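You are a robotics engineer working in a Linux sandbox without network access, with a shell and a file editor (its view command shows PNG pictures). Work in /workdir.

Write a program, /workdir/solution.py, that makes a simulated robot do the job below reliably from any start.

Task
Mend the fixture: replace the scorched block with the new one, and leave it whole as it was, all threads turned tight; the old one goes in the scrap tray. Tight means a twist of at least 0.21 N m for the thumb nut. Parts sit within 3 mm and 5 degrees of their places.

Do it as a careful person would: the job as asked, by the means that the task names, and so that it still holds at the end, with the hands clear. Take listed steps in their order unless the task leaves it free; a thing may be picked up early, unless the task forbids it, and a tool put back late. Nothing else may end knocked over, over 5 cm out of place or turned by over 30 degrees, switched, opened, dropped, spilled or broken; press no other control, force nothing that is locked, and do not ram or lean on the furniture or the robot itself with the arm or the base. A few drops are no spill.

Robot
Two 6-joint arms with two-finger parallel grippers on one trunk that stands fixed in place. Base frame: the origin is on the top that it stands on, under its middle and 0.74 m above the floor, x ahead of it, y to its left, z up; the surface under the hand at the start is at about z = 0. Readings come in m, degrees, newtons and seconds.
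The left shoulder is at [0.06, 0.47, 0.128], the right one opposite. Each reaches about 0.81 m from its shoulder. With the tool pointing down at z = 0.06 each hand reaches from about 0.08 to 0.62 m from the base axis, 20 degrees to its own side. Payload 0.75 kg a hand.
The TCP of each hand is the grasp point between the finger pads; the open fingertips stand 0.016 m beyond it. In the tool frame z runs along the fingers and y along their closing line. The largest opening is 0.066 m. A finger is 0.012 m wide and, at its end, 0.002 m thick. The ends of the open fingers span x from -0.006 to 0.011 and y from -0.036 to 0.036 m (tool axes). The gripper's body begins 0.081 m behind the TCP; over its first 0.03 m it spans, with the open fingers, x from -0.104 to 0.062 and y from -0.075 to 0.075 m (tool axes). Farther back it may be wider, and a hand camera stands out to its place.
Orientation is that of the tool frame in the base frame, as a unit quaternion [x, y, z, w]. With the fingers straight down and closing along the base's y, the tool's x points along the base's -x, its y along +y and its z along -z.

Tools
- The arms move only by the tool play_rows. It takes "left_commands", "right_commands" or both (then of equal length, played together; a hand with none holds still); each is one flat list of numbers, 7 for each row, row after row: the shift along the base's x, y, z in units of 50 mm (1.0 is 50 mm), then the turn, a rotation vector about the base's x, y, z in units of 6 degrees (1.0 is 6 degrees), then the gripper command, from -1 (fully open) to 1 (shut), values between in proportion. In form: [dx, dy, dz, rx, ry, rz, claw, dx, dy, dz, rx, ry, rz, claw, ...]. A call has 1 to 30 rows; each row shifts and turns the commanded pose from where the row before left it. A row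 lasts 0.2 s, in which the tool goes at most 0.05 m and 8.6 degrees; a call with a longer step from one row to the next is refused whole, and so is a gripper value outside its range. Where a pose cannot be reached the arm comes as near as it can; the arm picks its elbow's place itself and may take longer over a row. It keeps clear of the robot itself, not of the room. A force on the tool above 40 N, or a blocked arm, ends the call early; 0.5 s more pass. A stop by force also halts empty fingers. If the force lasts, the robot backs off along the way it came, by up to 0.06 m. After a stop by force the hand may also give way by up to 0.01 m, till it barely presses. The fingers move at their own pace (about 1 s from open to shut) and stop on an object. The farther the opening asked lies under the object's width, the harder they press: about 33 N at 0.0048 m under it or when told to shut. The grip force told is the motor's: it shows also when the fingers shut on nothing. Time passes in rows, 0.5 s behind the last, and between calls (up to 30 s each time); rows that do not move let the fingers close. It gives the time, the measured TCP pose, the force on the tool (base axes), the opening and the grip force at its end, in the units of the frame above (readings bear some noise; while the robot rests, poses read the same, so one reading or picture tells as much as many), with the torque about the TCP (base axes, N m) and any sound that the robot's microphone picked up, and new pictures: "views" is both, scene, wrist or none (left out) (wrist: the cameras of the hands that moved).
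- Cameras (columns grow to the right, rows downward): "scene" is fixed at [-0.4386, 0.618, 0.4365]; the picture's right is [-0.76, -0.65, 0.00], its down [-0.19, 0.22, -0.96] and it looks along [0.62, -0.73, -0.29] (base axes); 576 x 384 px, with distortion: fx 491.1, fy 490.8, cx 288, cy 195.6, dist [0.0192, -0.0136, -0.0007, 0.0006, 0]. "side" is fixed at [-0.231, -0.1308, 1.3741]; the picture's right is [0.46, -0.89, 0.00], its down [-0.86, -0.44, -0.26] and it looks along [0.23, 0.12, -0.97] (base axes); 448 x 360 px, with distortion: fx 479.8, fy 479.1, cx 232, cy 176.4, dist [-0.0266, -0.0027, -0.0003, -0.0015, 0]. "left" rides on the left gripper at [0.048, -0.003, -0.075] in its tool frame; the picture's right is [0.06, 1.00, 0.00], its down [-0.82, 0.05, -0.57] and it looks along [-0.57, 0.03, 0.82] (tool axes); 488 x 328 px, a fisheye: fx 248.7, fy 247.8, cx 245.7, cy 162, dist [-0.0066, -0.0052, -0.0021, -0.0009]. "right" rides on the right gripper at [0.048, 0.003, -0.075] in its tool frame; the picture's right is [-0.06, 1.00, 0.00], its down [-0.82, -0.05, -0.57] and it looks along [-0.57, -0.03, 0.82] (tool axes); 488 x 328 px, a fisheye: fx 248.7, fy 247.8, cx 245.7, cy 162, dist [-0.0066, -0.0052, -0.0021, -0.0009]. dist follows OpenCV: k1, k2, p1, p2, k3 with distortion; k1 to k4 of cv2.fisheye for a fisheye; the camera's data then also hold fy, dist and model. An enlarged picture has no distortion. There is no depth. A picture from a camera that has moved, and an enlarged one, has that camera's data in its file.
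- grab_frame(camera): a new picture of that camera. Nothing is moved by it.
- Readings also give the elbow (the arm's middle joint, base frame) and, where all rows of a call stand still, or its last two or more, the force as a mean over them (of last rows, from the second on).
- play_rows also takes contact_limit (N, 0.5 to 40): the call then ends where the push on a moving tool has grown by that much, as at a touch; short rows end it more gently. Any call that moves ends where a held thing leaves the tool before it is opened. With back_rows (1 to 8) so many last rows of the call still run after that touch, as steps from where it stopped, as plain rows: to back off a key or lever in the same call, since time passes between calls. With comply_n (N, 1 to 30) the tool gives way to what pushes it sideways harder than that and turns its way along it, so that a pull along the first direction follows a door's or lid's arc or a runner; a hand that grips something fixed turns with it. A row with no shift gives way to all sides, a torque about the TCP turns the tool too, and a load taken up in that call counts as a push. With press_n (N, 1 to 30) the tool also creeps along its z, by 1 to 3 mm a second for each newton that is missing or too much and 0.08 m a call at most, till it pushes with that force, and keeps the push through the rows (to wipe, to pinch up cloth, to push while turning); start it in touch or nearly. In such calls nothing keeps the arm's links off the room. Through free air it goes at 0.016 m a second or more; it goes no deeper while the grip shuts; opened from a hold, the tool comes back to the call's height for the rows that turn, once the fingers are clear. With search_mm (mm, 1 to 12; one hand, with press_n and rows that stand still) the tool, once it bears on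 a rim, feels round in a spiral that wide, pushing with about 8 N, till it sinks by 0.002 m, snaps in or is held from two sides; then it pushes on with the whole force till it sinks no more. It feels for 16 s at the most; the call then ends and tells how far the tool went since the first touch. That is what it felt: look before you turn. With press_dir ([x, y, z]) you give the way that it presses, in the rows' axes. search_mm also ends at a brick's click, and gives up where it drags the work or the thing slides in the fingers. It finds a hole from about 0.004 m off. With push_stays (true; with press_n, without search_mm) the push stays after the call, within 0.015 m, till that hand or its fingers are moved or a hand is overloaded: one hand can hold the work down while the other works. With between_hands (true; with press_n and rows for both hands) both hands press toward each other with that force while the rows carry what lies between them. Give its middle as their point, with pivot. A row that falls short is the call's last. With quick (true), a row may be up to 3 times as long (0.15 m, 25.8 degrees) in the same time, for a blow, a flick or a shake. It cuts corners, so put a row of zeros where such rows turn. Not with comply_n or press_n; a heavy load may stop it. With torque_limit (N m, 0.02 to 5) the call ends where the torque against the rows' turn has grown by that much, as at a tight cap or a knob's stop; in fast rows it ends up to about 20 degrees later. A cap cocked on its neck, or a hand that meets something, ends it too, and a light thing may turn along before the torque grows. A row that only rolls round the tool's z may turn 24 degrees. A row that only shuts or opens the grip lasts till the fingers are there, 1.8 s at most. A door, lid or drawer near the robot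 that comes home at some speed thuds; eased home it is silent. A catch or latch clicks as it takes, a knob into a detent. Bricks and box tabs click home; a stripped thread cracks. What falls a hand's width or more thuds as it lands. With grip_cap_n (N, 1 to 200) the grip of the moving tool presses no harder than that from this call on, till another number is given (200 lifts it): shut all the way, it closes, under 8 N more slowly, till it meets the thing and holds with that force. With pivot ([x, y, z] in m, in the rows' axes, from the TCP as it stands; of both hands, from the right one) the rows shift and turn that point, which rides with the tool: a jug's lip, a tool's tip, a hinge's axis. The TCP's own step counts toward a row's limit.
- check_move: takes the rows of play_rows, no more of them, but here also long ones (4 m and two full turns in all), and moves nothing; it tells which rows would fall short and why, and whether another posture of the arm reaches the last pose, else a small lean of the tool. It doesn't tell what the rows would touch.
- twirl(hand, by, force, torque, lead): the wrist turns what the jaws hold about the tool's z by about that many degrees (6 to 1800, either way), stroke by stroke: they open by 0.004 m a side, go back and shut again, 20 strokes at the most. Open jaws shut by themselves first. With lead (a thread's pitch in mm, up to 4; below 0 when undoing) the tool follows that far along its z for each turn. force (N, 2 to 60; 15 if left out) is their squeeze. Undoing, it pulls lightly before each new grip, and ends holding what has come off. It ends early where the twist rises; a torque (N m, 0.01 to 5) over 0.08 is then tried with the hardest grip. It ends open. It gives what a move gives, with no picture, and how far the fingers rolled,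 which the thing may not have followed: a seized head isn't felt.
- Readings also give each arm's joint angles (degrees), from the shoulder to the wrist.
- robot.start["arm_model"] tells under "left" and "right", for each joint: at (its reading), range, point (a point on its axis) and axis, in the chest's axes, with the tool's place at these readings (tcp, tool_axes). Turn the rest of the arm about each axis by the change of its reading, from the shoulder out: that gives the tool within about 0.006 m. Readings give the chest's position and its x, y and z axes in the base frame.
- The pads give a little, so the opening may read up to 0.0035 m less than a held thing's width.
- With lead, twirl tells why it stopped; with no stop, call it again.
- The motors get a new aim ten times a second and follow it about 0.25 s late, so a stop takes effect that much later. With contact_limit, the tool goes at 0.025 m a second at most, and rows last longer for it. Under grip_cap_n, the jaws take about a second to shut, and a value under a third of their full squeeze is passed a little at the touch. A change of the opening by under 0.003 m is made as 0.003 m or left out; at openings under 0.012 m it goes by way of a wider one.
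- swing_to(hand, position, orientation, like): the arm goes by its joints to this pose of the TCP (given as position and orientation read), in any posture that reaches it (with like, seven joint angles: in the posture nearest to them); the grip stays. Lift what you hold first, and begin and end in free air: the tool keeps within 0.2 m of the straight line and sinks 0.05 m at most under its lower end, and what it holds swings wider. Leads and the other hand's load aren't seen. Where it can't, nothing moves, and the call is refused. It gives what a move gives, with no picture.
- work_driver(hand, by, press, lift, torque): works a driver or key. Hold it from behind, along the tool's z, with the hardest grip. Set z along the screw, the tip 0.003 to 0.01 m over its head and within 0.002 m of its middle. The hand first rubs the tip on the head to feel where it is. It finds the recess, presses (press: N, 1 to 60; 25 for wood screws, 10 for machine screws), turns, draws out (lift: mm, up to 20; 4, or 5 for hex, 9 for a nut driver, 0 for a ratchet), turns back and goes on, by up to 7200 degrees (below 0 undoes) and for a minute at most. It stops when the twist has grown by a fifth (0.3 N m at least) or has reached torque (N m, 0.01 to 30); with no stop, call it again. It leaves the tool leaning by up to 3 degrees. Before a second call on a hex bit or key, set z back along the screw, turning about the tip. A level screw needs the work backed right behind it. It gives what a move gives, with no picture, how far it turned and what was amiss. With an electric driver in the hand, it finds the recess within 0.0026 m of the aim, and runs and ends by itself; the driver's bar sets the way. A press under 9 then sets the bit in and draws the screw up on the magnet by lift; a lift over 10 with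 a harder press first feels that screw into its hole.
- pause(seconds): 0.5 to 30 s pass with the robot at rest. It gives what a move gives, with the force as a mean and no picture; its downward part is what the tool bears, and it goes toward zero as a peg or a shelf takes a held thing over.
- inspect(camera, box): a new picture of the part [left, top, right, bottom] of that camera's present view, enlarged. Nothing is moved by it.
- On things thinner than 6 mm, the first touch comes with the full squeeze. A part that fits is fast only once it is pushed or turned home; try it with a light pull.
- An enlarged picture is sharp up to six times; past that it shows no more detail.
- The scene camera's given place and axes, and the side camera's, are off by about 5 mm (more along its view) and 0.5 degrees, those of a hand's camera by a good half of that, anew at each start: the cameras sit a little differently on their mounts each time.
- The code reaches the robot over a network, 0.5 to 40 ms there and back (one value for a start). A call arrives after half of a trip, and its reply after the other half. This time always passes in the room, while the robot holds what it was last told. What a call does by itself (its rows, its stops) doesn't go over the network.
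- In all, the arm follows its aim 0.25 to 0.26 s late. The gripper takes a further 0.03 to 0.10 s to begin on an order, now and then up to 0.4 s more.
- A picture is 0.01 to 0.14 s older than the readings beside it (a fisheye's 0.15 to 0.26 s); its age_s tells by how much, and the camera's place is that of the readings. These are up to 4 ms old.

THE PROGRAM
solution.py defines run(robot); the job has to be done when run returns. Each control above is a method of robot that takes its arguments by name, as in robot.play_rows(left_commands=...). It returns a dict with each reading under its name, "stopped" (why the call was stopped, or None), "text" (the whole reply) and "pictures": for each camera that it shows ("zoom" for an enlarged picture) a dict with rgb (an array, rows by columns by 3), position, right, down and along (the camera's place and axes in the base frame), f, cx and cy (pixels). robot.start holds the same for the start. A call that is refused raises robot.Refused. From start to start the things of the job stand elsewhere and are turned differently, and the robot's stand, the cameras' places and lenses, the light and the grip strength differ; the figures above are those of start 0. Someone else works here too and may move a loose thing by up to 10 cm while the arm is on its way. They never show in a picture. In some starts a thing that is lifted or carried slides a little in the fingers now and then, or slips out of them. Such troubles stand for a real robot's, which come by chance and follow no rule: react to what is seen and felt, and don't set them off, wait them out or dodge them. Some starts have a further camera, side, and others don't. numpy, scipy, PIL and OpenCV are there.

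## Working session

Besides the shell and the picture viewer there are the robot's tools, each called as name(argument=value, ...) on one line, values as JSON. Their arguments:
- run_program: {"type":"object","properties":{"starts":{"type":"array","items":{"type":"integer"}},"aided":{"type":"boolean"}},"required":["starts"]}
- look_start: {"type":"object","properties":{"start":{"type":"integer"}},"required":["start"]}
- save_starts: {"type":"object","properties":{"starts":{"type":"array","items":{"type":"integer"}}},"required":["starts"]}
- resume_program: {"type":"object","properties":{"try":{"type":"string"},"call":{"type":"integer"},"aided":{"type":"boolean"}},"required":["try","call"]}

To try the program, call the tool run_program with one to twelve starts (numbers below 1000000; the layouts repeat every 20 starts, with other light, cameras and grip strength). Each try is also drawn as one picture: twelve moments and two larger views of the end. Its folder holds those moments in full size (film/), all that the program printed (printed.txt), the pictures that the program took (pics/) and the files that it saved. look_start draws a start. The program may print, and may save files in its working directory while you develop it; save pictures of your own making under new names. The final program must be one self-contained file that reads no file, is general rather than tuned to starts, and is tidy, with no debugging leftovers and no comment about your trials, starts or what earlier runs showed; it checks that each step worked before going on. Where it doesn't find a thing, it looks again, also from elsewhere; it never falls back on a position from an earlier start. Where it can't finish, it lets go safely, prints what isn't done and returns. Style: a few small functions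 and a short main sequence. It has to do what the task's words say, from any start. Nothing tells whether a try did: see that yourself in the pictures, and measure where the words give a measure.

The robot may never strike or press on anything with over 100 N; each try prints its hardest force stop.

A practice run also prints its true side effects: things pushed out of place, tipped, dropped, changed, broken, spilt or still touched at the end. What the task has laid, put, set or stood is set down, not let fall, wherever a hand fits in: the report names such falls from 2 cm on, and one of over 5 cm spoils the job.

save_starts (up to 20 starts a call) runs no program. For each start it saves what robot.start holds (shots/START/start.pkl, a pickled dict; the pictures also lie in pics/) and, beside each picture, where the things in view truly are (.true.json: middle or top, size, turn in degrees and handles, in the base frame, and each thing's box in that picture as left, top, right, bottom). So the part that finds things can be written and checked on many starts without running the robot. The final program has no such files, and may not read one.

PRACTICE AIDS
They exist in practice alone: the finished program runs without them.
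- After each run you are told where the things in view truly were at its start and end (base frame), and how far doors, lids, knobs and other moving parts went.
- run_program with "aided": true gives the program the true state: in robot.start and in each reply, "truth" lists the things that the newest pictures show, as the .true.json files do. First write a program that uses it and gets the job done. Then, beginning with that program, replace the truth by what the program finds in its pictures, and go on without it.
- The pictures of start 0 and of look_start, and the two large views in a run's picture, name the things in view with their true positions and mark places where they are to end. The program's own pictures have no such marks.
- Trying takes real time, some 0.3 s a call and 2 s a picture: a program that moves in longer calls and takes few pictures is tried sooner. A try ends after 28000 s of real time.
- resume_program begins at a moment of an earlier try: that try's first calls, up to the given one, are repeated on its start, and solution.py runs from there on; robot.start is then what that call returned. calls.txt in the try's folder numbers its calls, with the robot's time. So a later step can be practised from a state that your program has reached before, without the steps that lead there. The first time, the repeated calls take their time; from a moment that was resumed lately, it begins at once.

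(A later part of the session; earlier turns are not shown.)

```bash
cd /workdir && sed -n 980,1473p solution.py
```

```text
def attitudes(hand):
    """Ways to hold the hand over a place: how easy each is, and the tool's axes."""
    for a, b, lean in product(range(-120, 121, 40), range(0, 360, 45), (0, 15, 30)):
        yield -lean - abs(a) / 10, yaw(b) @ pitch(lean) @ yaw(a - b) @ hand.facing


def hover(hand, room, place):
    """Bring the camera near that place, above it if possible. Tells whether the arm could."""
    options = [(ease, hand.over(pose(place, axes) @ pose([.015, 0, -.18]))) for ease, axes in attitudes(hand)]
    body = hand_points(hand.width)
    best = hand.choose((ease, T) for ease, T in options if room.beside(carry(T, body)) > .015)
    if best:
        hand.travel(best[1])
    return bool(best)


def examine(hand, part, room, place):
    """The part's pose if a close look shows it near that place; otherwise None."""
    view = hand.close_up(place, 2 * part.size[1])
    return identify(view, room, part, place)


def sightings(hand, part, room):
    """Places where the lost part may be: where it was last, then what is seen from ever farther away."""
    if part.last is not None:
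        yield part.last - [0, 0, max(0, room.below(part.last[None]) - part.middle[2])]
    for view in hand.views([hand.over(hand.T)] + hand.lookouts):
        found = [examine(hand, part, room, place) for place in likely_spots(view, room.scene, part)]
        yield from (carry(T, part.middle) for T in found if T is not None)


def search(hands, part):
    """Find a lost part, however it lies."""
    room = Room(bodies(hands[0].parts, part))
    for seeker in hands:
        seeker.rise()
        seeker.grip(WIDE)
        for place in sightings(seeker, part, room):
            hand = min(hands, key=lambda h: h.distance(place) - .06 * (h is seeker))
            T = examine(hand, part, room, place) if hover(hand, room, place) else None
            if T is not None:
                part.T = examine(hand, part, room, carry(T, part.middle))
            if part.T is not None:
                return
    raise Mishap(f"the {part.name} is not to be found")


# ---------------------------------------------------------------- planning

def nearer(hands, part):
    return min(hands, key=lambda hand: hand.distance(part.T[:3, 3]))


def holds(part):
    """Where the fingers may shut on the part: a point, a turn of the usual closing line, the width there."""
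    ends = [(part.middle + [0, s * (part.size[1] - .01), 0], np.eye(3), .035 if part.long else part.width)
            for s in SIDES if not part.round]
    solid = part.middle + [.022 * (part.name == "plate"), 0, 0]  # the plate has a window in its middle
    faces = [(solid, across, part.thickness) for across in (ON_SIDE, ON_SIDE.T)]
    return [(part.middle, np.eye(3), part.width)] + ends + faces


def righted(part, grasp):
    """The part's axes, as near to upright as a hand that holds it so can lean over the table.
    The bridge would not get from its side onto its feet, so that is laid on its back."""
    back = -grasp[2, :3]
    if part.name == "bridge" and abs(back[0]) > .7:
        return turn([0, np.radians(90 + LEAN) * -np.sign(back[0]), 0])
    axis = unit(np.cross(back, [0, 0, 1]) + .01 * grasp[1, :3])
    return turn(axis * np.radians(max(0, slant(back[2]) - LEAN)))


def swung(part, tool, T):
    """The pose that the part takes when it is lifted. A long one that lies on its back
    and is held by one end is let swing down between the fingers."""
    if not (part.long and T[2, 2] < -.5 and norm((tool - T)[:2, 3]) > .05):
        return T
    tip = backed(tool, -.01)[:3, 3]
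    return min((nudge(np.r_[0, 0, 0, s * SWING * tool[:3, 1]], tip) @ T for s in SIDES), key=part.foot)


def leaning_grip(point, axes, span, floor):
    """The tool's pose with its fingertips as far past that point as the floor allows."""
    corner = .008 * abs(axes[2, 0]) + (span / 2 + .006) * abs(axes[2, 1])
    depth = (point[2] - corner - floor - MM) / -axes[2, 2]
    return pose(point, axes) @ pose([-2.5 * MM, 0, np.clip(depth, 0, .012) - .016])


def ways_to_grip(hand, part, room):
    """Options for taking a loose part: merit, tool's pose, part's pose, width, opening and whether
    it is the proper grip from above. The others serve to move the part or to turn it upright."""
    floor, settles = part.foot(part.T), 15 if part.long or part.name == "sleeve" else 50
    poses = [part.turned(part.T, symmetry) for symmetry in part.symmetries]
    for T, (k, (point, across, span)), skew in product(poses, enumerate(holds(part)), range(-180, 180, 6)):
        axes, proper = T[:3, :3] @ across @ pitch(skew) @ hand.facing, k == skew == 0
        lean = slant(-axes[2, 2])
        if lean > LEAN + 4:
            continue
        tool = hand.gripping(part, T) if proper else leaning_grip(carry(T, point), axes, span, floor)
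        lifted = swung(part, tool, T)
        if lifted is not T and not hand.reaches(hand.hub, raised(tool, CLEAR - part.foot(lifted))):
            continue
        tilt = slant(righted(part, inv(tool) @ lifted)[2, 2])
        cost = (not proper) * (1.5 + max(0, tilt - settles) / 30)
        cost += lean / 100 + norm(axes - hand.facing) / 10 + 4 * abs(point[1])
        for spare in (.022, .009):
            opening = min(span + spare, WIDE)
            free = room.beside(carry(raised(tool, 3 * MM + max(0, -floor)), hand_points(opening)))
            if free > 0:
                yield 20 * spare - cost - 3 * MM / free, tool, T, span, opening, proper


def ways_to_drag(hand, part, room):
    """Options for drawing a part into the open with the fingertips: merit, tool's pose and shift."""
    points, middle = carry(part.T, part.points), carry(part.T, part.middle)
    top = np.r_[middle[:2], points[:, 2].max() + .008]
    core = points + (top - points) * [.15, .15, .25]
    for a in range(0, 360, 15):
        shifts = np.outer(np.linspace(0, .06, 7), yaw(a)[0])
        free = room.beside(core, shifts)
        for ease, axes in attitudes(hand):
            tool = backed(pose(top, axes), .016)
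            if free[-1] > 0 and room.beside(carry(tool, hand_points(TIPS)), shifts).min() > 4 * MM:
                yield np.sqrt(free).sum() + ease / 100, tool, shifts[-1]


def free_place(hand, part, grasp, taker):
    """A place on the table with room for the part and the hand, in easy reach of the next taker."""
    kept = [(p.solids, p.berth) for p in hand.parts if p.mounted and p.berth is not None]
    room = Room(bodies(hand.parts, hand.held) + kept)
    places = grid(np.arange(-.12, .34, .01), hand.side * np.arange(-.06, .4, .01))
    cost = .03 * norm(places - part.seat[:3, 3], axis=1)
    cost += .15 * np.maximum(0, np.abs(places[:, 0] - .125) - .135)
    cost += .3 * np.maximum(0, .15 - norm(places, axis=1))
    cost += sum(.5 * np.maximum(0, np.abs(h.distance(places) - .36) - .15) for h in {hand, taker})
    options = []
    for a in range(-180, 180, 15):
        T = pose(axes=yaw(a) @ righted(part, grasp))
        T = raised(T, -part.foot(T))
        tool = T @ inv(grasp)
        shadow = carry(T, part.points[::2]) * [1, 1, 0] + [0, 0, 2 * MM]
        body = np.maximum(carry(tool, hand_points(part.width + .016)), [-1, -1, 2 * MM])
        free = np.minimum(room.beside(shadow, places) - .008, room.beside(body, places))
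        merit = np.minimum(free, .03) - cost - .003 * norm(tool[:3, :3] - hand.facing)
        options += [(merit[k], pose(places[k]) @ tool, pose(places[k]) @ T)
                    for k in np.argsort(-merit)[:40] if free[k] > 3 * MM]
    best = hand.choose(options)
    if not best:
        raise Mishap(f"there is no room for the {part.name}")
    return best[2]


# ---------------------------------------------------------------- handling parts

def gate(hand, part):
    """Where a part comes to and leaves the fixture: over its seat, or a block beside the posts."""
    aside = np.array([-.05, .014 * hand.side, 0]) * ("block" in part.name)
    return at_height(part.seat @ pose(aside), CLEAR)


def regrip(hand, nut, wrist):
    """Open the fingers, wind the wrist to that angle, centre it on the nut and shut them again."""
    hand.grip(nut.width + .013)
    hand.roll(wrist)
    hand.settle(pose(raised(nut.T, nut.hold)[:3, 3], yaw(heading(hand.T) + 180) @ DOWN), 1.5 * MM)
    hand.shut(nut, nut.width)


def unscrew(hand, nut):
    """Turn the nut back, stroke by stroke, until a light pull lifts it."""
    for _ in range(14):
        regrip(hand, nut, -SWEEP)
        hand.roll(SWEEP, LEAD)
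        out = (nut.T - nut.seat)[2, 3] + LEAD
        nut.T = raised(nut.seat, min(out, THREAD))
        if out > THREAD and hand.pull(.012):
            return
    raise Mishap("a nut does not come off")


def dismount(hand, part):
    """Take a part from its seat and lift it clear."""
    hand.travel(hand.gripping(part, gate(hand, part)))
    hand.grip(part.width + .008)
    hand.look()
    goal = hand.gripping(part, part.T)
    hand.glide(raised(goal, .022), .02)
    hand.look()
    hand.settle(goal)
    if part.name == "nut":
        unscrew(hand, part)
    hand.shut(part, part.width)
    hand.held, hand.grasp, part.mounted = part, inv(hand.gripping(part, np.eye(4))), False
    if "block" in part.name:
        hand.glide(raised(hand.T, .018), .008)
        hand.glide(hand.bringing(gate(hand, part)), .015)
    else:
        hand.glide(at_height(hand.T, CLEAR + part.hold), .008)
    if part.name == "nut":
        hand.roll(-20 * hand.side)
    hand.check_grasp()


def approach(hand, part, goal, opening):
    """Bring the fingers to a loose part, aiming afresh on the way down."""
    relative = inv(part.T) @ goal
    hand.travel(hand.over(backed(goal, .035)))
    hand.grip(opening)
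    for height, doubt in ((.055, 3), (0, 1)):
        hand.glide(raised(backed(part.T @ relative, .025), height), .02)
        if not sight(hand, part, doubt):
            raise Mishap(f"the {part.name} is not where it was")
    hand.settle(part.T @ relative, 1.2 * MM)


def drag(hand, part, room):
    """Draw a part out from where the fingers cannot get round it."""
    way = hand.choose(ways_to_drag(hand, part, room))
    if not way:
        raise Mishap(f"the {part.name} cannot be got at where it lies")
    _, goal, shift = way
    approach(hand, part, goal, TIPS)
    hand.lower(hand.T, .03)
    pressing = raised(hand.T, -3 * MM)
    for share in np.linspace(0, 1, 7)[1:]:
        hand.glide(pose(share * shift) @ pressing, learn=0)
    part.T = pose(shift) @ part.T


def pick_up(hand, part, goal, T, span, opening, proper):
    """Take a loose part in the way chosen."""
    part.T = T
    approach(hand, part, goal, opening)
    hanging = swung(part, goal, T)
    hand.shut(part, span, 200 if hanging is T else SOFT)
    hand.held, hand.grasp = part, inv(goal) @ hanging
    hand.rise()
    if hanging is not T:
        hand.shut(part, span)
    if proper:
        hand.check_grasp()


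def set_down(hand, part, place):
    """Lower the held part at that place until it touches, and let go. Tells whether it has stayed so."""
    goal = hand.bringing(place)
    hand.travel(hand.over(goal))
    hand.glide(raised(goal, .03), .02)
    hand.glide(raised(goal, .012), .01)
    hand.lower(goal, .014 + .16 * part.long * abs(place[2, 1]))
    hand.let_go()
    part.T = pose(at_height(part.T, place[2, 3])[:3, 3], place[:3, :3])
    hand.glide(backed(hand.T, .035), .012)
    return sight(hand, part, 1.5)


def fetch(hands, part):
    """Get the part, upright, into one of these hands, the first if possible. Gives that hand."""
    both_hands = [hands[0], hands[0].other]
    if part.mounted:
        dismount(hands[0], part)
        return hands[0]
    for _ in range(6):
        if part.T is None:
            search(both_hands, part)
        room, place = Room(bodies(hands[0].parts, part)), part.T[:3, 3]
        for hand in both_hands:
            way = hand.distance(place) < .66 and hand.choose(ways_to_grip(hand, part, room))
            if way:
                pick_up(hand, part, *way[1:])
                if way[-1] and hand in hands:
                    return hand
                set_down(hand, part, free_place(hand, part, hand.grasp, hand if hand in hands else hands[0]))
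                break
        else:
            drag(nearer(both_hands, part), part, room)
        part.lose()
    raise Mishap(f"the {part.name} does not come upright")


def feed(hand, part, rest):
    """Lower the held part over its posts or into its pocket. Where it catches,
    lift it a little and try again, each time a little farther to one side."""
    catch = part.entry
    for k in range(14):
        line = pose(yaw(137.5 * k)[0] * .6 * MM * max(k - 1, 0) ** .5) @ rest
        hand.glide(hand.bringing(at_height(line, catch + 9 * MM)), .015)
        hand.look()
        hand.settle(hand.bringing(at_height(line, catch + 2.5 * MM)), .8 * MM)
        catch = rest[2, 3] + hand.lower(hand.bringing(line), 6 * MM)
        if catch < rest[2, 3] + 2.5 * MM:
            return
    raise Mishap(f"the {part.name} does not go down to its seat")


def seated(hand, part, felt=True):
    """Look whether the part is on its seat; a nut may be anywhere along its thread.
    A faint match will do if the hand has just felt it go there."""
    slack = THREAD / 2 * (part.name == "nut")
    part.T, part.mounted = raised(part.seat, slack), False
    view = hand.look()
    T, match = hand.measure(view, part, spread(1, 1 + slack / MM, 1, 1))
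    off, patch = gap(part.T, T), Patch(view, bodies(hand.parts, part), T[:3, 3], part.size[1] + .02)
    part.T = raised(part.T, off[2] * (slack > 0))
    part.mounted = (match > (.3 if felt else .42) and patch.colour_gain([(part.solids, T)]) > -150
                    and norm(off[:2]) < 2.6 * MM and abs(off[2]) < 2 * MM + slack and norm(off[3:]) < .07)
    if not part.mounted:
        part.lose()
    return part.mounted


def stroke_down(hand, nut, twist):
    """Turn the nut on by one stroke, near its seat in small steps, till the hand slips off
    centre or feels that twist. Tells whether it has felt it."""
    regrip(hand, nut, SWEEP)
    out = (nut.T - nut.seat)[2, 3] - LEAD
    nut.T = raised(nut.seat, max(out, 0))
    for angle in np.linspace(SWEEP, -SWEEP, 2 if out > 2 * MM else 22)[1:]:
        stopped = hand.roll(angle, (raised(nut.T, nut.hold) - hand.T)[2, 3])
        if hand.twist > twist and hand.rest() > twist:
            return True
        if stopped or norm((hand.T - nut.T)[:2, 3]) > 5 * MM:
            break
    return False


def tighten(hand, nut):
    """Run the nut down until the wrist feels it tight, and see that it is on its seat."""
    if not any(stroke_down(hand, nut, twist) for twist in [TIGHT] * 12 + [ENOUGH] * 5):
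        raise Mishap("a nut does not get tight")
    print(f"A nut is tightened with {hand.twist:.2f} N m.")
    hand.let_go()
    hand.glide(raised(hand.T, .025), .012)
    hand.roll(-20 * hand.side)
    if not seated(hand, nut) or (nut.T - nut.seat)[2, 3] > 2.5 * MM:
        raise Mishap("a nut has jammed above its seat")


# ---------------------------------------------------------------- the steps of the job

def take_off(hands, part):
    hand = fetch(hands, part)
    if not set_down(hand, part, free_place(hand, part, hand.grasp, hand)):
        raise Mishap(f"the {part.name} has not stayed where it was put")


def scrap(hands, part):
    tray = next(p for p in hands[0].parts if p.name == "tray")
    tray.T = flat(seek(hands, tray))
    hand = fetch(hands, part)
    spots = [pose([x, y, 4 * MM], yaw(a)) for x in (0, -.01, .01) for y in (0, -.02, .02) for a in (-90, 90)]
    best = hand.choose((-norm(S[:2, 3]) - abs(heading(tray.T @ S)) / 1e4, hand.bringing(tray.T @ S), S)
                       for S in spots)
    if not best:
        raise Mishap("the tray is out of reach")
    hand.travel(hand.over(best[1]))
    if not sight(hand, tray, 2):
        raise Mishap("the tray is not where it was")
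    if not set_down(hand, part, flat(tray.T) @ best[2]):
        raise Mishap(f"the {part.name} does not stand in the tray")


def check_on(hands, part):
    """See that the scrapped part still lies in the tray; if not, put it back."""
    hand, room = hands[0], Room(bodies(hands[0].parts, part))
    if part.T is None or hover(hand, room, part.T[:3, 3]) and not sight(hand, part, 3):
        scrap(hands, part)


def put_on(hands, part):
    hand = fetch(hands, part)
    hand.travel(hand.bringing(gate(hand, part)))
    hand.look()
    feed(hand, part, raised(part.seat, THREAD * (part.name == "nut")))
    hand.let_go()
    hand.glide(raised(hand.T, .025), .012)
    if not seated(hand, part):
        raise Mishap(f"the {part.name} is not on its seat")
    if part.name == "nut":
        tighten(hand, part)


def free_hand(hand):
    """Set down whatever the hand still holds, and raise it clear."""
    part = hand.held
    if part and hand.feels():
        set_down(hand, part, free_place(hand, part, hand.grasp, hand))
    elif part or hand.claw == 1:
        hand.let_go()
    hand.rise()


def withdraw(hand):
    """Take the hand away empty. If no better place is found, what it holds is lowered where it is."""
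    with suppress(Mishap):
        free_hand(hand)
    with suppress(Mishap):
        if hand.held:
            hand.lower(at_height(hand.T, 0), 0)
    with suppress(Mishap):
        if hand.held:
            hand.let_go()
        hand.retire()


def recover(hands, part):
    """After a mishap, free the hands and see whether the part is on its seat or has to be searched for."""
    hand = hands[0]
    free_hand(hand.other)
    free_hand(hand)
    part.lose()
    if norm((part.last - part.seat[:3, 3])[:2]) < .03:
        hand.travel(hand.gripping(part, gate(hand, part)))
        hand.grip(WIDE)
        try:
            seated(hand, part, felt=False)
        except Mishap:
            part.lose()


def able(hands, part):
    """The hands that reach the part's seat; first the one on its side of the fixture, or the nearer one."""
    stretch = {hand: hand.distance(hand.gripping(part, gate(hand, part))[:3, 3]) for hand in hands}
    aside = (part.seat - hands[0].parts[0].T)[1, 3] + .012
    return sorted((hand for hand in hands if stretch[hand] <= max(.53, min(stretch.values()))),
                  key=lambda hand: stretch[hand] - aside * hand.side)


def perform(step, part):
    """Do one step of the job; begin it afresh after a mishap."""
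    hands = part.hands
    hands[0].tried, hands[0].other.tried = [], []
    for attempt in range(7):
        try:
            if attempt:
                recover(hands, part)
            return step(hands, part)
        except Mishap as trouble:
            print("Mishap:", trouble)
    raise Mishap(f"too many mishaps with the {part.name}")


# ---------------------------------------------------------------- the job

def survey(hands, old, new, stack):
    """Find the things of the job. Gives the tray."""
    fixture, tray, leaflet, trunk = (Part(name) for name in ("fixture", "tray", "leaflet", "robot"))
    for hand in hands:
        hand.calibrate()
    members = [fixture, old] + stack
    place = find_fixture(hands, members)
    for part in members:
        part.seat = place @ part.seat
        part.T, part.mounted = part.seat, True
    new.seat, trunk.T = old.seat, np.eye(4)
    hands[0].parts.extend(members + [new, tray, leaflet, trunk])
    new.T = flat(seek(hands, new))
    tray.T = flat(seek(hands[::-1], tray))
    with suppress(Mishap):
        leaflet.T = flat(seek(hands[:1], leaflet, [(LEAFLET_FACE, np.eye(4))], range(-24, 25, 8), .4, -1))
    return tray


def share_out(hands, old, new, stack, tray):
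    """Say which hands handle each part, and keep places on the table free for the long ones."""
    for part in stack:
        part.hands = able(hands, part)
        if part.long:
            hand = part.hands[0]
            part.berth = free_place(hand, part, inv(hand.gripping(part, np.eye(4))), hand)
    old.hands, hand = [nearer(hands, tray)], nearer(hands, new)
    new.hands = [hand] + [other for other in able(hands, new) if other is not hand]


def run(robot):
    parts = []
    hands = left, right = [Hand(robot, name, parts) for name in ("left", "right")]
    left.other, right.other = right, left
    new, old, *stack = [Part(*entry) for entry in [("new block",)] + STACK]
    steps = ([(take_off, part) for part in reversed(stack)] + [(scrap, old), (put_on, new)]
             + [(put_on, part) for part in stack] + [(check_on, old)])
    try:
        tray = survey(hands, old, new, stack)
        share_out(hands, old, new, stack, tray)
        while steps:
            perform(*steps[0])
            del steps[0]
    except (Mishap, robot.Refused) as trouble:
        print("Giving up:", trouble)
        for step, part in steps:
            print("Not done:", step.__name__.replace("_", " "), "the", part.name)
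    for hand in sorted(hands, key=lambda h: -norm(h.T - h.home)):
        withdraw(hand)
```

```bash
cd /workdir && cp solution.py tmp/solution_final_025.py && md5sum solution.py && ls runs | tail -5 && df -h /workdir | tail -1
```

```text
f0450b8f34d7f1882b22ad66157f6729  solution.py
024_start547
024_start549
024_start551
024_start554
024_start558
/dev/vda        252G  9.1G   73G  12% /
```

run_program(starts=[560,561,562,563,564,565,566,567,568,569,570,571])

```text
start 560: the program ran to its end; ended at 1208 s after 1073 calls; force stops 0; side effects: none; picture: runs/025_start560/film.png
truly, at the start (base frame, m): new block middle [0.186, 0.297, 0.016], turned 119.0 degrees; nest plate middle [0.17, 0.01, 0.073], turned -90.0 degrees; pressure bridge middle [0.17, 0.01, 0.099], turned -90.0 degrees; spacer sleeve middle [0.17, 0.078, 0.09], turned -90.0 degrees; thrust collar middle [0.17, 0.078, 0.121], turned -90.0 degrees; spacer sleeve middle [0.17, -0.058, 0.09], turned -90.0 degrees; thrust collar middle [0.17, -0.058, 0.121], turned -90.0 degrees; thumb nut middle [0.17, 0.078, 0.134], turned -90.0 degrees; thumb nut middle [0.17, -0.058, 0.134], turned -90.0 degrees; scorched block middle [0.17, 0.01, 0.06], turned -90.0 degrees; scrap bin top [0.103, -0.264, 0.004], turned -92.0 degrees; leaflet middle [0.473, -0.043, 0.133], turned -90.0 degrees; scrap tray middle [0.103, -0.264, 0.023], turned -92.0 degrees
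truly, at the end (base frame, m): new block middle [0.17, 0.01, 0.06], turned 90.0 degrees; nest plate middle [0.17, 0.009, 0.073], turned -90.0 degrees; pressure bridge middle [0.17, 0.01, 0.099], turned -90.0 degrees; spacer sleeve middle [0.171, 0.078, 0.09], turned -90.0 degrees; thrust collar middle [0.171, 0.078, 0.121], turned -90.0 degrees; spacer sleeve middle [0.17, -0.058, 0.09], turned -90.0 degrees; thrust collar middle [0.17, -0.058, 0.121], turned -91.0 degrees; thumb nut middle [0.17, 0.078, 0.134], turned 0.0 degrees; thumb nut middle [0.17, -0.058, 0.134], turned 10.0 degrees; scorched block middle [0.103, -0.262, 0.02], turned -2.0 degrees; scrap bin top [0.103, -0.264, 0.004], turned -92.0 degrees; scrap tray middle [0.103, -0.264, 0.023], turned -92.0 degrees
Mishap: stopped in row 12 (left hand): the held thing left the tool; the commanded pose is now the measured one
A nut is tightened with 0.59 N m.
A nut is tightened with 0.52 N m.

start 561: the program ran to its end; ended at 1289 s after 1168 calls; force stops 0; side effects: none; picture: runs/025_start561/film.png
truly, at the start (base frame, m): new block middle [0.173, 0.275, 0.016], turned 63.0 degrees; nest plate middle [0.22, 0.06, 0.073], turned -90.0 degrees; pressure bridge middle [0.22, 0.06, 0.099], turned -90.0 degrees; thrust collar middle [0.22, 0.128, 0.121], turned -90.0 degrees; spacer sleeve middle [0.22, -0.008, 0.09], turned -90.0 degrees; thrust collar middle [0.22, -0.008, 0.121], turned -90.0 degrees; thumb nut middle [0.22, 0.128, 0.134], turned -90.0 degrees; thumb nut middle [0.22, -0.008, 0.134], turned -90.0 degrees; scorched block middle [0.22, 0.06, 0.06], turned -90.0 degrees; scrap bin top [0.194, -0.243, 0.004], turned -109.0 degrees; leaflet middle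 [0.507, 0.207, 0.133], turned -82.0 degrees; scrap tray middle [0.194, -0.243, 0.023], turned -109.0 degrees
truly, at the end (base frame, m): new block middle [0.22, 0.06, 0.06], turned 90.0 degrees; nest plate middle [0.221, 0.06, 0.073], turned -90.0 degrees; pressure bridge middle [0.22, 0.06, 0.099], turned -90.0 degrees; thrust collar middle [0.221, 0.128, 0.121], turned -91.0 degrees; spacer sleeve middle [0.22, -0.008, 0.09], turned -89.0 degrees; thrust collar middle [0.22, -0.008, 0.121], turned -90.0 degrees; thumb nut middle [0.22, 0.128, 0.134], turned -4.0 degrees; thumb nut middle [0.22, -0.008, 0.134], turned 5.0 degrees; scorched block middle [0.196, -0.241, 0.02], turned -19.0 degrees; scrap bin top [0.195, -0.243, 0.004], turned -109.0 degrees; scrap tray middle [0.195, -0.243, 0.023], turned -109.0 degrees; leaflet middle [0.507, 0.207, 0.133], turned -82.0 degrees
A nut is tightened with 0.58 N m.
A nut is tightened with 0.54 N m.

start 562: the program ran to its end; ended at 1263 s after 1118 calls; force stops 0; side effects: none; picture: runs/025_start562/film.png
truly, at the start (base frame, m): new block middle [0.299, 0.125, 0.016], turned -11.0 degrees; nest plate middle [0.22, -0.04, 0.073], turned -90.0 degrees; pressure bridge middle [0.22, -0.04, 0.099], turned -90.0 degrees; spacer sleeve middle [0.22, 0.028, 0.09], turned -90.0 degrees; thrust collar middle [0.22, 0.028, 0.121], turned -90.0 degrees; thrust collar middle [0.22, -0.108, 0.121], turned -90.0 degrees; thumb nut middle [0.22, 0.028, 0.134], turned -90.0 degrees; thumb nut middle [0.22, -0.108, 0.134], turned -90.0 degrees; scorched block middle [0.22, -0.04, 0.06], turned -90.0 degrees; scrap bin top [0.291, -0.295, 0.004], turned -69.0 degrees; scrap tray middle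 [0.291, -0.295, 0.023], turned -69.0 degrees; leaflet middle [0.53, -0.076, 0.133], turned -92.0 degrees
truly, at the end (base frame, m): new block middle [0.22, -0.04, 0.06], turned -90.0 degrees; nest plate middle [0.22, -0.039, 0.073], turned -90.0 degrees; pressure bridge middle [0.221, -0.04, 0.099], turned -90.0 degrees; spacer sleeve middle [0.22, 0.028, 0.09], turned -89.0 degrees; thrust collar middle [0.22, 0.028, 0.121], turned -90.0 degrees; spacer sleeve middle [0.22, -0.108, 0.09], turned -164.0 degrees; thrust collar middle [0.22, -0.107, 0.121], turned -91.0 degrees; thumb nut middle [0.22, 0.028, 0.134], turned -3.0 degrees; thumb nut middle [0.22, -0.108, 0.134], turned 14.0 degrees; scorched block middle [0.291, -0.293, 0.02], turned -159.0 degrees; scrap bin top [0.291, -0.295, 0.004], turned -69.0 degrees; scrap tray middle [0.291, -0.295, 0.023], turned -69.0 degrees
A nut is tightened with 0.52 N m.
A nut is tightened with 0.50 N m.

start 563: the program ran to its end; ended at 1265 s after 1104 calls; force stops 0; side effects: none; picture: runs/025_start563/film.png
truly, at the start (base frame, m): new block middle [0.2, 0.246, 0.016], turned -132.0 degrees; nest plate middle [0.17, 0.01, 0.073], turned -90.0 degrees; pressure bridge middle [0.17, 0.01, 0.099], turned -90.0 degrees; spacer sleeve middle [0.17, 0.078, 0.09], turned -90.0 degrees; thrust collar middle [0.17, 0.078, 0.121], turned -90.0 degrees; spacer sleeve middle [0.17, -0.058, 0.09], turned -90.0 degrees; thrust collar middle [0.17, -0.058, 0.121], turned -90.0 degrees; thumb nut middle [0.17, 0.078, 0.134], turned -90.0 degrees; thumb nut middle [0.17, -0.058, 0.134], turned -90.0 degrees; scorched block middle [0.17, 0.01, 0.06], turned -90.0 degrees; scrap bin top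 [0.183, -0.284, 0.004], turned -64.0 degrees; leaflet middle [0.396, 0.111, 0.133], turned -102.0 degrees; scrap tray middle [0.183, -0.284, 0.023], turned -64.0 degrees
truly, at the end (base frame, m): new block middle [0.17, 0.01, 0.06], turned -90.0 degrees; nest plate middle [0.17, 0.01, 0.073], turned -90.0 degrees; pressure bridge middle [0.171, 0.01, 0.099], turned -90.0 degrees; spacer sleeve middle [0.171, 0.078, 0.09], turned -90.0 degrees; thrust collar middle [0.171, 0.078, 0.121], turned -90.0 degrees; spacer sleeve middle [0.17, -0.058, 0.09], turned -90.0 degrees; thrust collar middle [0.17, -0.058, 0.121], turned -90.0 degrees; thumb nut middle [0.17, 0.078, 0.134], turned -1.0 degrees; thumb nut middle [0.17, -0.058, 0.134], turned 4.0 degrees; scorched block middle [0.183, -0.283, 0.02], turned -155.0 degrees; scrap bin top [0.183, -0.283, 0.004], turned -64.0 degrees; scrap tray middle [0.183, -0.283, 0.023], turned -64.0 degrees; leaflet middle [0.396, 0.111, 0.133], turned -102.0 degrees
Mishap: the plate is not where it was
A nut is tightened with 0.55 N m.
A nut is tightened with 0.49 N m.

start 564: the program ran to its end; ended at 1220 s after 1063 calls; force stops 0; side effects: none; picture: runs/025_start564/film.png
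truly, at the start (base frame, m): new block middle [0.162, 0.212, 0.016], turned 123.0 degrees; nest plate middle [0.17, 0.01, 0.073], turned -90.0 degrees; pressure bridge middle [0.17, 0.01, 0.099], turned -90.0 degrees; spacer sleeve middle [0.17, 0.078, 0.09], turned -90.0 degrees; thrust collar middle [0.17, 0.078, 0.121], turned -90.0 degrees; spacer sleeve middle [0.17, -0.058, 0.09], turned -90.0 degrees; thrust collar middle [0.17, -0.058, 0.121], turned -90.0 degrees; thumb nut middle [0.17, 0.078, 0.134], turned -90.0 degrees; thumb nut middle [0.17, -0.058, 0.134], turned -90.0 degrees; scorched block middle [0.17, 0.01, 0.06], turned -90.0 degrees; scrap bin top [0.228, -0.249, 0.004], turned -71.0 degrees; leaflet middle [0.459, 0.034, 0.133], turned -92.0 degrees; scrap tray middle [0.228, -0.249, 0.023], turned -71.0 degrees
truly, at the end (base frame, m): new block middle [0.17, 0.01, 0.06], turned 90.0 degrees; nest plate middle [0.17, 0.01, 0.073], turned -90.0 degrees; pressure bridge middle [0.171, 0.01, 0.099], turned -90.0 degrees; spacer sleeve middle [0.171, 0.078, 0.09], turned -90.0 degrees; thrust collar middle [0.171, 0.078, 0.121], turned -90.0 degrees; spacer sleeve middle [0.17, -0.058, 0.09], turned -90.0 degrees; thrust collar middle [0.17, -0.058, 0.121], turned -91.0 degrees; thumb nut middle [0.17, 0.078, 0.134], turned -10.0 degrees; thumb nut middle [0.17, -0.058, 0.134], turned 10.0 degrees; scorched block middle [0.227, -0.249, 0.02], turned -161.0 degrees; scrap bin top [0.228, -0.249, 0.004], turned -71.0 degrees; scrap tray middle [0.228, -0.249, 0.023], turned -71.0 degrees
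A nut is tightened with 0.54 N m.
A nut is tightened with 0.56 N m.

start 565: the program ran to its end; ended at 796 s after 716 calls; force stops 0; side effects: tf block on the floor; picture: runs/025_start565/film.png
truly, at the start (base frame, m): new block middle [0.243, 0.146, 0.016], turned -104.0 degrees; nest plate middle [0.17, 0.01, 0.073], turned -90.0 degrees; pressure bridge middle [0.17, 0.01, 0.099], turned -90.0 degrees; spacer sleeve middle [0.17, 0.078, 0.09], turned -90.0 degrees; thrust collar middle [0.17, 0.078, 0.121], turned -90.0 degrees; spacer sleeve middle [0.17, -0.058, 0.09], turned -90.0 degrees; thrust collar middle [0.17, -0.058, 0.121], turned -90.0 degrees; thumb nut middle [0.17, 0.078, 0.134], turned -90.0 degrees; thumb nut middle [0.17, -0.058, 0.134], turned -90.0 degrees; scorched block middle [0.17, 0.01, 0.06], turned -90.0 degrees; scrap bin top [0.134, -0.25, 0.004], turned -122.0 degrees; leaflet middle [0.461, 0.009, 0.133], turned -77.0 degrees; scrap tray middle [0.134, -0.25, 0.023], turned -122.0 degrees
truly, at the end (base frame, m): new block middle [-0.318, 0.445, -0.724], turned -80.0 degrees; nest plate middle [0.034, 0.165, 0.007], turned -90.0 degrees; pressure bridge middle [0.163, 0.254, 0.018], turned -90.0 degrees; spacer sleeve middle [0.242, 0.377, 0.015], turned -89.0 degrees; thrust collar middle [0.253, 0.306, 0.005], turned -90.0 degrees; spacer sleeve middle [-0.012, -0.216, 0.015], turned -89.0 degrees; thrust collar middle [0.027, -0.166, 0.005], turned -90.0 degrees; thumb nut middle [0.252, 0.237, 0.009], turned 47.0 degrees; thumb nut middle [0.256, -0.144, 0.009], turned 79.0 degrees; scorched block middle [0.135, -0.249, 0.02], turned -32.0 degrees; scrap bin top [0.134, -0.25,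 0.004], turned -122.0 degrees; scrap tray middle [0.134, -0.25, 0.023], turned -122.0 degrees
Mishap: stopped in row 5 (left hand): the held thing left the tool; the commanded pose is now the measured one
Mishap: stopped in row 7 (left hand): the held thing left the tool; the commanded pose is now the measured one
Mishap: the left arm has fallen short
Mishap: the left arm has fallen short
Mishap: the left arm has fallen short
Mishap: the left arm has fallen short
Mishap: the left arm has fallen short
Giving up: too many mishaps with the new block
Not done: put on the new block
Not done: put on the plate
Not done: put on the sleeve
Not done: put on the sleeve
Not done: put on the bridge
Not done: put on the collar
Not done: put on the collar
Not done: put on the nut
Not done: put on the nut
Not done: check on the scorched block

start 566: the program ran to its end; ended at 1184 s after 1055 calls; force stops 0; side effects: none; picture: runs/025_start566/film.png
truly, at the start (base frame, m): new block middle [0.126, 0.26, 0.016], turned 149.0 degrees; nest plate middle [0.22, 0.06, 0.073], turned -90.0 degrees; pressure bridge middle [0.22, 0.06, 0.099], turned -90.0 degrees; spacer sleeve middle [0.22, 0.128, 0.09], turned -90.0 degrees; thrust collar middle [0.22, 0.128, 0.121], turned -90.0 degrees; spacer sleeve middle [0.22, -0.008, 0.09], turned -90.0 degrees; thrust collar middle [0.22, -0.008, 0.121], turned -90.0 degrees; thumb nut middle [0.22, 0.128, 0.134], turned -90.0 degrees; thumb nut middle [0.22, -0.008, 0.134], turned -90.0 degrees; scorched block middle [0.22, 0.06, 0.06], turned -90.0 degrees; scrap bin top [0.316, -0.247, 0.004], turned -92.0 degrees; leaflet middle [0.495, 0.108, 0.133], turned -72.0 degrees; scrap tray middle [0.316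, -0.247, 0.023], turned -92.0 degrees
truly, at the end (base frame, m): new block middle [0.22, 0.06, 0.06], turned 90.0 degrees; nest plate middle [0.22, 0.06, 0.073], turned -90.0 degrees; pressure bridge middle [0.22, 0.06, 0.099], turned -90.0 degrees; spacer sleeve middle [0.221, 0.128, 0.09], turned -90.0 degrees; thrust collar middle [0.22, 0.128, 0.121], turned -90.0 degrees; spacer sleeve middle [0.22, -0.008, 0.09], turned -89.0 degrees; thrust collar middle [0.221, -0.008, 0.121], turned -91.0 degrees; thumb nut middle [0.22, 0.128, 0.134], turned -15.0 degrees; thumb nut middle [0.22, -0.008, 0.134], turned 6.0 degrees; scorched block middle [0.315, -0.243, 0.02], turned -2.0 degrees; scrap bin top [0.316, -0.247, 0.004], turned -92.0 degrees; scrap tray middle [0.316, -0.247, 0.023], turned -92.0 degrees
A nut is tightened with 0.59 N m.
A nut is tightened with 0.50 N m.

start 567: the program ran to its end; ended at 1230 s after 1085 calls; force stops 0; side effects: none; picture: runs/025_start567/film.png
truly, at the start (base frame, m): new block middle [0.191, 0.307, 0.016], turned 81.0 degrees; nest plate middle [0.22, -0.04, 0.073], turned -90.0 degrees; pressure bridge middle [0.22, -0.04, 0.099], turned -90.0 degrees; spacer sleeve middle [0.22, 0.028, 0.09], turned -90.0 degrees; thrust collar middle [0.22, 0.028, 0.121], turned -90.0 degrees; spacer sleeve middle [0.22, -0.108, 0.09], turned -90.0 degrees; thrust collar middle [0.22, -0.108, 0.121], turned -90.0 degrees; thumb nut middle [0.22, 0.028, 0.134], turned -90.0 degrees; thumb nut middle [0.22, -0.108, 0.134], turned -90.0 degrees; scorched block middle [0.22, -0.04, 0.06], turned -90.0 degrees; scrap bin top [0.243, -0.383, 0.004], turned -52.0 degrees; leaflet middle [0.499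, 0.09, 0.133], turned -103.0 degrees; scrap tray middle [0.243, -0.383, 0.023], turned -52.0 degrees
truly, at the end (base frame, m): new block middle [0.22, -0.04, 0.06], turned 90.0 degrees; nest plate middle [0.22, -0.039, 0.073], turned -90.0 degrees; pressure bridge middle [0.22, -0.039, 0.099], turned -90.0 degrees; spacer sleeve middle [0.221, 0.028, 0.09], turned -90.0 degrees; thrust collar middle [0.22, 0.028, 0.121], turned -90.0 degrees; spacer sleeve middle [0.22, -0.108, 0.09], turned -76.0 degrees; thrust collar middle [0.22, -0.108, 0.121], turned -91.0 degrees; thumb nut middle [0.22, 0.028, 0.134], turned -4.0 degrees; thumb nut middle [0.22, -0.108, 0.134], turned 29.0 degrees; scorched block middle [0.242, -0.38, 0.02], turned -142.0 degrees; scrap bin top [0.243, -0.383, 0.004], turned -52.0 degrees; scrap tray middle [0.243, -0.383, 0.023], turned -52.0 degrees
Mishap: stopped in row 7 (right hand): the held thing left the tool; the commanded pose is now the measured one
A nut is tightened with 0.53 N m.
A nut is tightened with 0.52 N m.

start 568: the program ran to its end; ended at 1171 s after 1033 calls; force stops 0; side effects: none; picture: runs/025_start568/film.png
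truly, at the start (base frame, m): new block middle [0.141, 0.233, 0.016], turned 21.0 degrees; nest plate middle [0.17, 0.01, 0.073], turned -90.0 degrees; pressure bridge middle [0.17, 0.01, 0.099], turned -90.0 degrees; spacer sleeve middle [0.17, 0.078, 0.09], turned -90.0 degrees; thrust collar middle [0.17, 0.078, 0.121], turned -90.0 degrees; spacer sleeve middle [0.17, -0.058, 0.09], turned -90.0 degrees; thrust collar middle [0.17, -0.058, 0.121], turned -90.0 degrees; thumb nut middle [0.17, 0.078, 0.134], turned -90.0 degrees; thumb nut middle [0.17, -0.058, 0.134], turned -90.0 degrees; scorched block middle [0.17, 0.01, 0.06], turned -90.0 degrees; scrap bin top [0.218, -0.261, 0.004], turned -79.0 degrees; leaflet middle [0.446, 0.164, 0.133], turned -98.0 degrees; scrap tray middle [0.218, -0.261, 0.023], turned -79.0 degrees
truly, at the end (base frame, m): new block middle [0.17, 0.01, 0.06], turned 90.0 degrees; nest plate middle [0.17, 0.01, 0.073], turned -90.0 degrees; pressure bridge middle [0.17, 0.01, 0.099], turned -90.0 degrees; spacer sleeve middle [0.171, 0.078, 0.09], turned -90.0 degrees; thrust collar middle [0.171, 0.078, 0.121], turned -91.0 degrees; spacer sleeve middle [0.17, -0.058, 0.09], turned -90.0 degrees; thrust collar middle [0.171, -0.058, 0.121], turned -91.0 degrees; thumb nut middle [0.17, 0.078, 0.134], turned 1.0 degrees; thumb nut middle [0.17, -0.058, 0.134], turned 7.0 degrees; scorched block middle [0.216, -0.258, 0.02], turned -169.0 degrees; scrap bin top [0.218, -0.261, 0.004], turned -79.0 degrees; scrap tray middle [0.218, -0.261, 0.023], turned -79.0 degrees; leaflet middle [0.446, 0.164, 0.133], turned -98.0 degrees
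A nut is tightened with 0.55 N m.
A nut is tightened with 0.54 N m.

start 569: the program ran to its end; ended at 1203 s after 1059 calls; force stops 0; side effects: none; picture: runs/025_start569/film.png
truly, at the start (base frame, m): new block middle [0.276, 0.12, 0.016], turned -103.0 degrees; nest plate middle [0.22, -0.09, 0.073], turned -90.0 degrees; pressure bridge middle [0.22, -0.09, 0.099], turned -90.0 degrees; spacer sleeve middle [0.22, -0.022, 0.09], turned -90.0 degrees; thrust collar middle [0.22, -0.022, 0.121], turned -90.0 degrees; spacer sleeve middle [0.22, -0.158, 0.09], turned -90.0 degrees; thrust collar middle [0.22, -0.158, 0.121], turned -90.0 degrees; thumb nut middle [0.22, -0.022, 0.134], turned -90.0 degrees; thumb nut middle [0.22, -0.158, 0.134], turned -90.0 degrees; scorched block middle [0.22, -0.09, 0.06], turned -90.0 degrees; scrap bin top [0.298, -0.377, 0.004], turned -120.0 degrees; scrap tray middle [0.298, -0.377, 0.023], turned -120.0 degrees
truly, at the end (base frame, m): new block middle [0.22, -0.09, 0.06], turned -90.0 degrees; nest plate middle [0.22, -0.09, 0.073], turned -90.0 degrees; pressure bridge middle [0.22, -0.089, 0.099], turned -90.0 degrees; spacer sleeve middle [0.221, -0.022, 0.09], turned -90.0 degrees; thrust collar middle [0.221, -0.022, 0.121], turned -90.0 degrees; spacer sleeve middle [0.22, -0.158, 0.09], turned -90.0 degrees; thrust collar middle [0.22, -0.158, 0.121], turned -91.0 degrees; thumb nut middle [0.22, -0.022, 0.134], turned -28.0 degrees; thumb nut middle [0.22, -0.158, 0.134], turned 29.0 degrees; scorched block middle [0.302, -0.374, 0.02], turned -30.0 degrees; scrap bin top [0.298, -0.377, 0.004], turned -120.0 degrees; scrap tray middle [0.298, -0.377, 0.023], turned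 -120.0 degrees
A nut is tightened with 0.52 N m.
A nut is tightened with 0.57 N m.

start 570: the program ran to its end; ended at 1253 s after 1128 calls; force stops 0; side effects: none; picture: runs/025_start570/film.png
truly, at the start (base frame, m): new block middle [0.187, 0.269, 0.016], turned 125.0 degrees; nest plate middle [0.22, 0.06, 0.073], turned -90.0 degrees; pressure bridge middle [0.22, 0.06, 0.099], turned -90.0 degrees; spacer sleeve middle [0.22, 0.128, 0.09], turned -90.0 degrees; thrust collar middle [0.22, 0.128, 0.121], turned -90.0 degrees; spacer sleeve middle [0.22, -0.008, 0.09], turned -90.0 degrees; thrust collar middle [0.22, -0.008, 0.121], turned -90.0 degrees; thumb nut middle [0.22, 0.128, 0.134], turned -90.0 degrees; thumb nut middle [0.22, -0.008, 0.134], turned -90.0 degrees; scorched block middle [0.22, 0.06, 0.06], turned -90.0 degrees; scrap bin top [0.216, -0.242, 0.004], turned -63.0 degrees; leaflet middle [0.435, 0.17, 0.133], turned -96.0 degrees; scrap tray middle [0.216, -0.242, 0.023], turned -63.0 degrees
truly, at the end (base frame, m): new block middle [0.22, 0.06, 0.06], turned 90.0 degrees; nest plate middle [0.22, 0.06, 0.073], turned -90.0 degrees; pressure bridge middle [0.22, 0.06, 0.099], turned -90.0 degrees; spacer sleeve middle [0.221, 0.128, 0.09], turned -90.0 degrees; thrust collar middle [0.221, 0.128, 0.121], turned -90.0 degrees; spacer sleeve middle [0.22, -0.008, 0.09], turned -90.0 degrees; thrust collar middle [0.22, -0.008, 0.121], turned -91.0 degrees; thumb nut middle [0.22, 0.128, 0.134], turned -39.0 degrees; thumb nut middle [0.22, -0.008, 0.134], turned 22.0 degrees; scorched block middle [0.22, -0.243, 0.02], turned -154.0 degrees; scrap bin top [0.216, -0.242, 0.004], turned -63.0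 degrees; scrap tray middle [0.216, -0.242, 0.023], turned -63.0 degrees; leaflet middle [0.435, 0.17, 0.133], turned -96.0 degrees
Mishap: the bridge is not where it was
A nut is tightened with 0.55 N m.
A nut is tightened with 0.47 N m.

start 571: the program ran to its end; ended at 1732 s after 1599 calls; force stops 0; side effects: none; picture: runs/025_start571/film.png
truly, at the start (base frame, m): new block middle [0.238, 0.178, 0.016], turned 61.0 degrees; nest plate middle [0.17, 0.01, 0.073], turned -90.0 degrees; pressure bridge middle [0.17, 0.01, 0.099], turned -90.0 degrees; spacer sleeve middle [0.17, 0.078, 0.09], turned -90.0 degrees; thrust collar middle [0.17, 0.078, 0.121], turned -90.0 degrees; spacer sleeve middle [0.17, -0.058, 0.09], turned -90.0 degrees; thrust collar middle [0.17, -0.058, 0.121], turned -90.0 degrees; thumb nut middle [0.17, 0.078, 0.134], turned -90.0 degrees; thumb nut middle [0.17, -0.058, 0.134], turned -90.0 degrees; scorched block middle [0.17, 0.01, 0.06], turned -90.0 degrees; scrap bin top [0.19, -0.25, 0.004], turned -83.0 degrees; leaflet middle [0.442, -0.04, 0.133], turned -96.0 degrees; scrap tray middle [0.19, -0.25, 0.023], turned -83.0 degrees
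truly, at the end (base frame, m): new block middle [0.17, 0.01, 0.06], turned 90.0 degrees; nest plate middle [0.17, 0.011, 0.073], turned -90.0 degrees; pressure bridge middle [0.17, 0.011, 0.099], turned 90.0 degrees; spacer sleeve middle [0.171, 0.078, 0.09], turned -90.0 degrees; thrust collar middle [0.17, 0.078, 0.121], turned -90.0 degrees; spacer sleeve middle [0.17, -0.058, 0.09], turned -90.0 degrees; thrust collar middle [0.171, -0.057, 0.121], turned -91.0 degrees; thumb nut middle [0.17, 0.078, 0.134], turned -37.0 degrees; thumb nut middle [0.17, -0.058, 0.134], turned 8.0 degrees; scorched block middle [0.189, -0.248, 0.02], turned -173.0 degrees; scrap bin top [0.19, -0.25, 0.004], turned -83.0 degrees; scrap tray middle [0.19, -0.25, 0.023], turned -83.0 degrees
Mishap: the bridge does not go down to its seat
Mishap: the bridge does not go down to its seat
A nut is tightened with 0.64 N m.
A nut is tightened with 0.53 N m.
```

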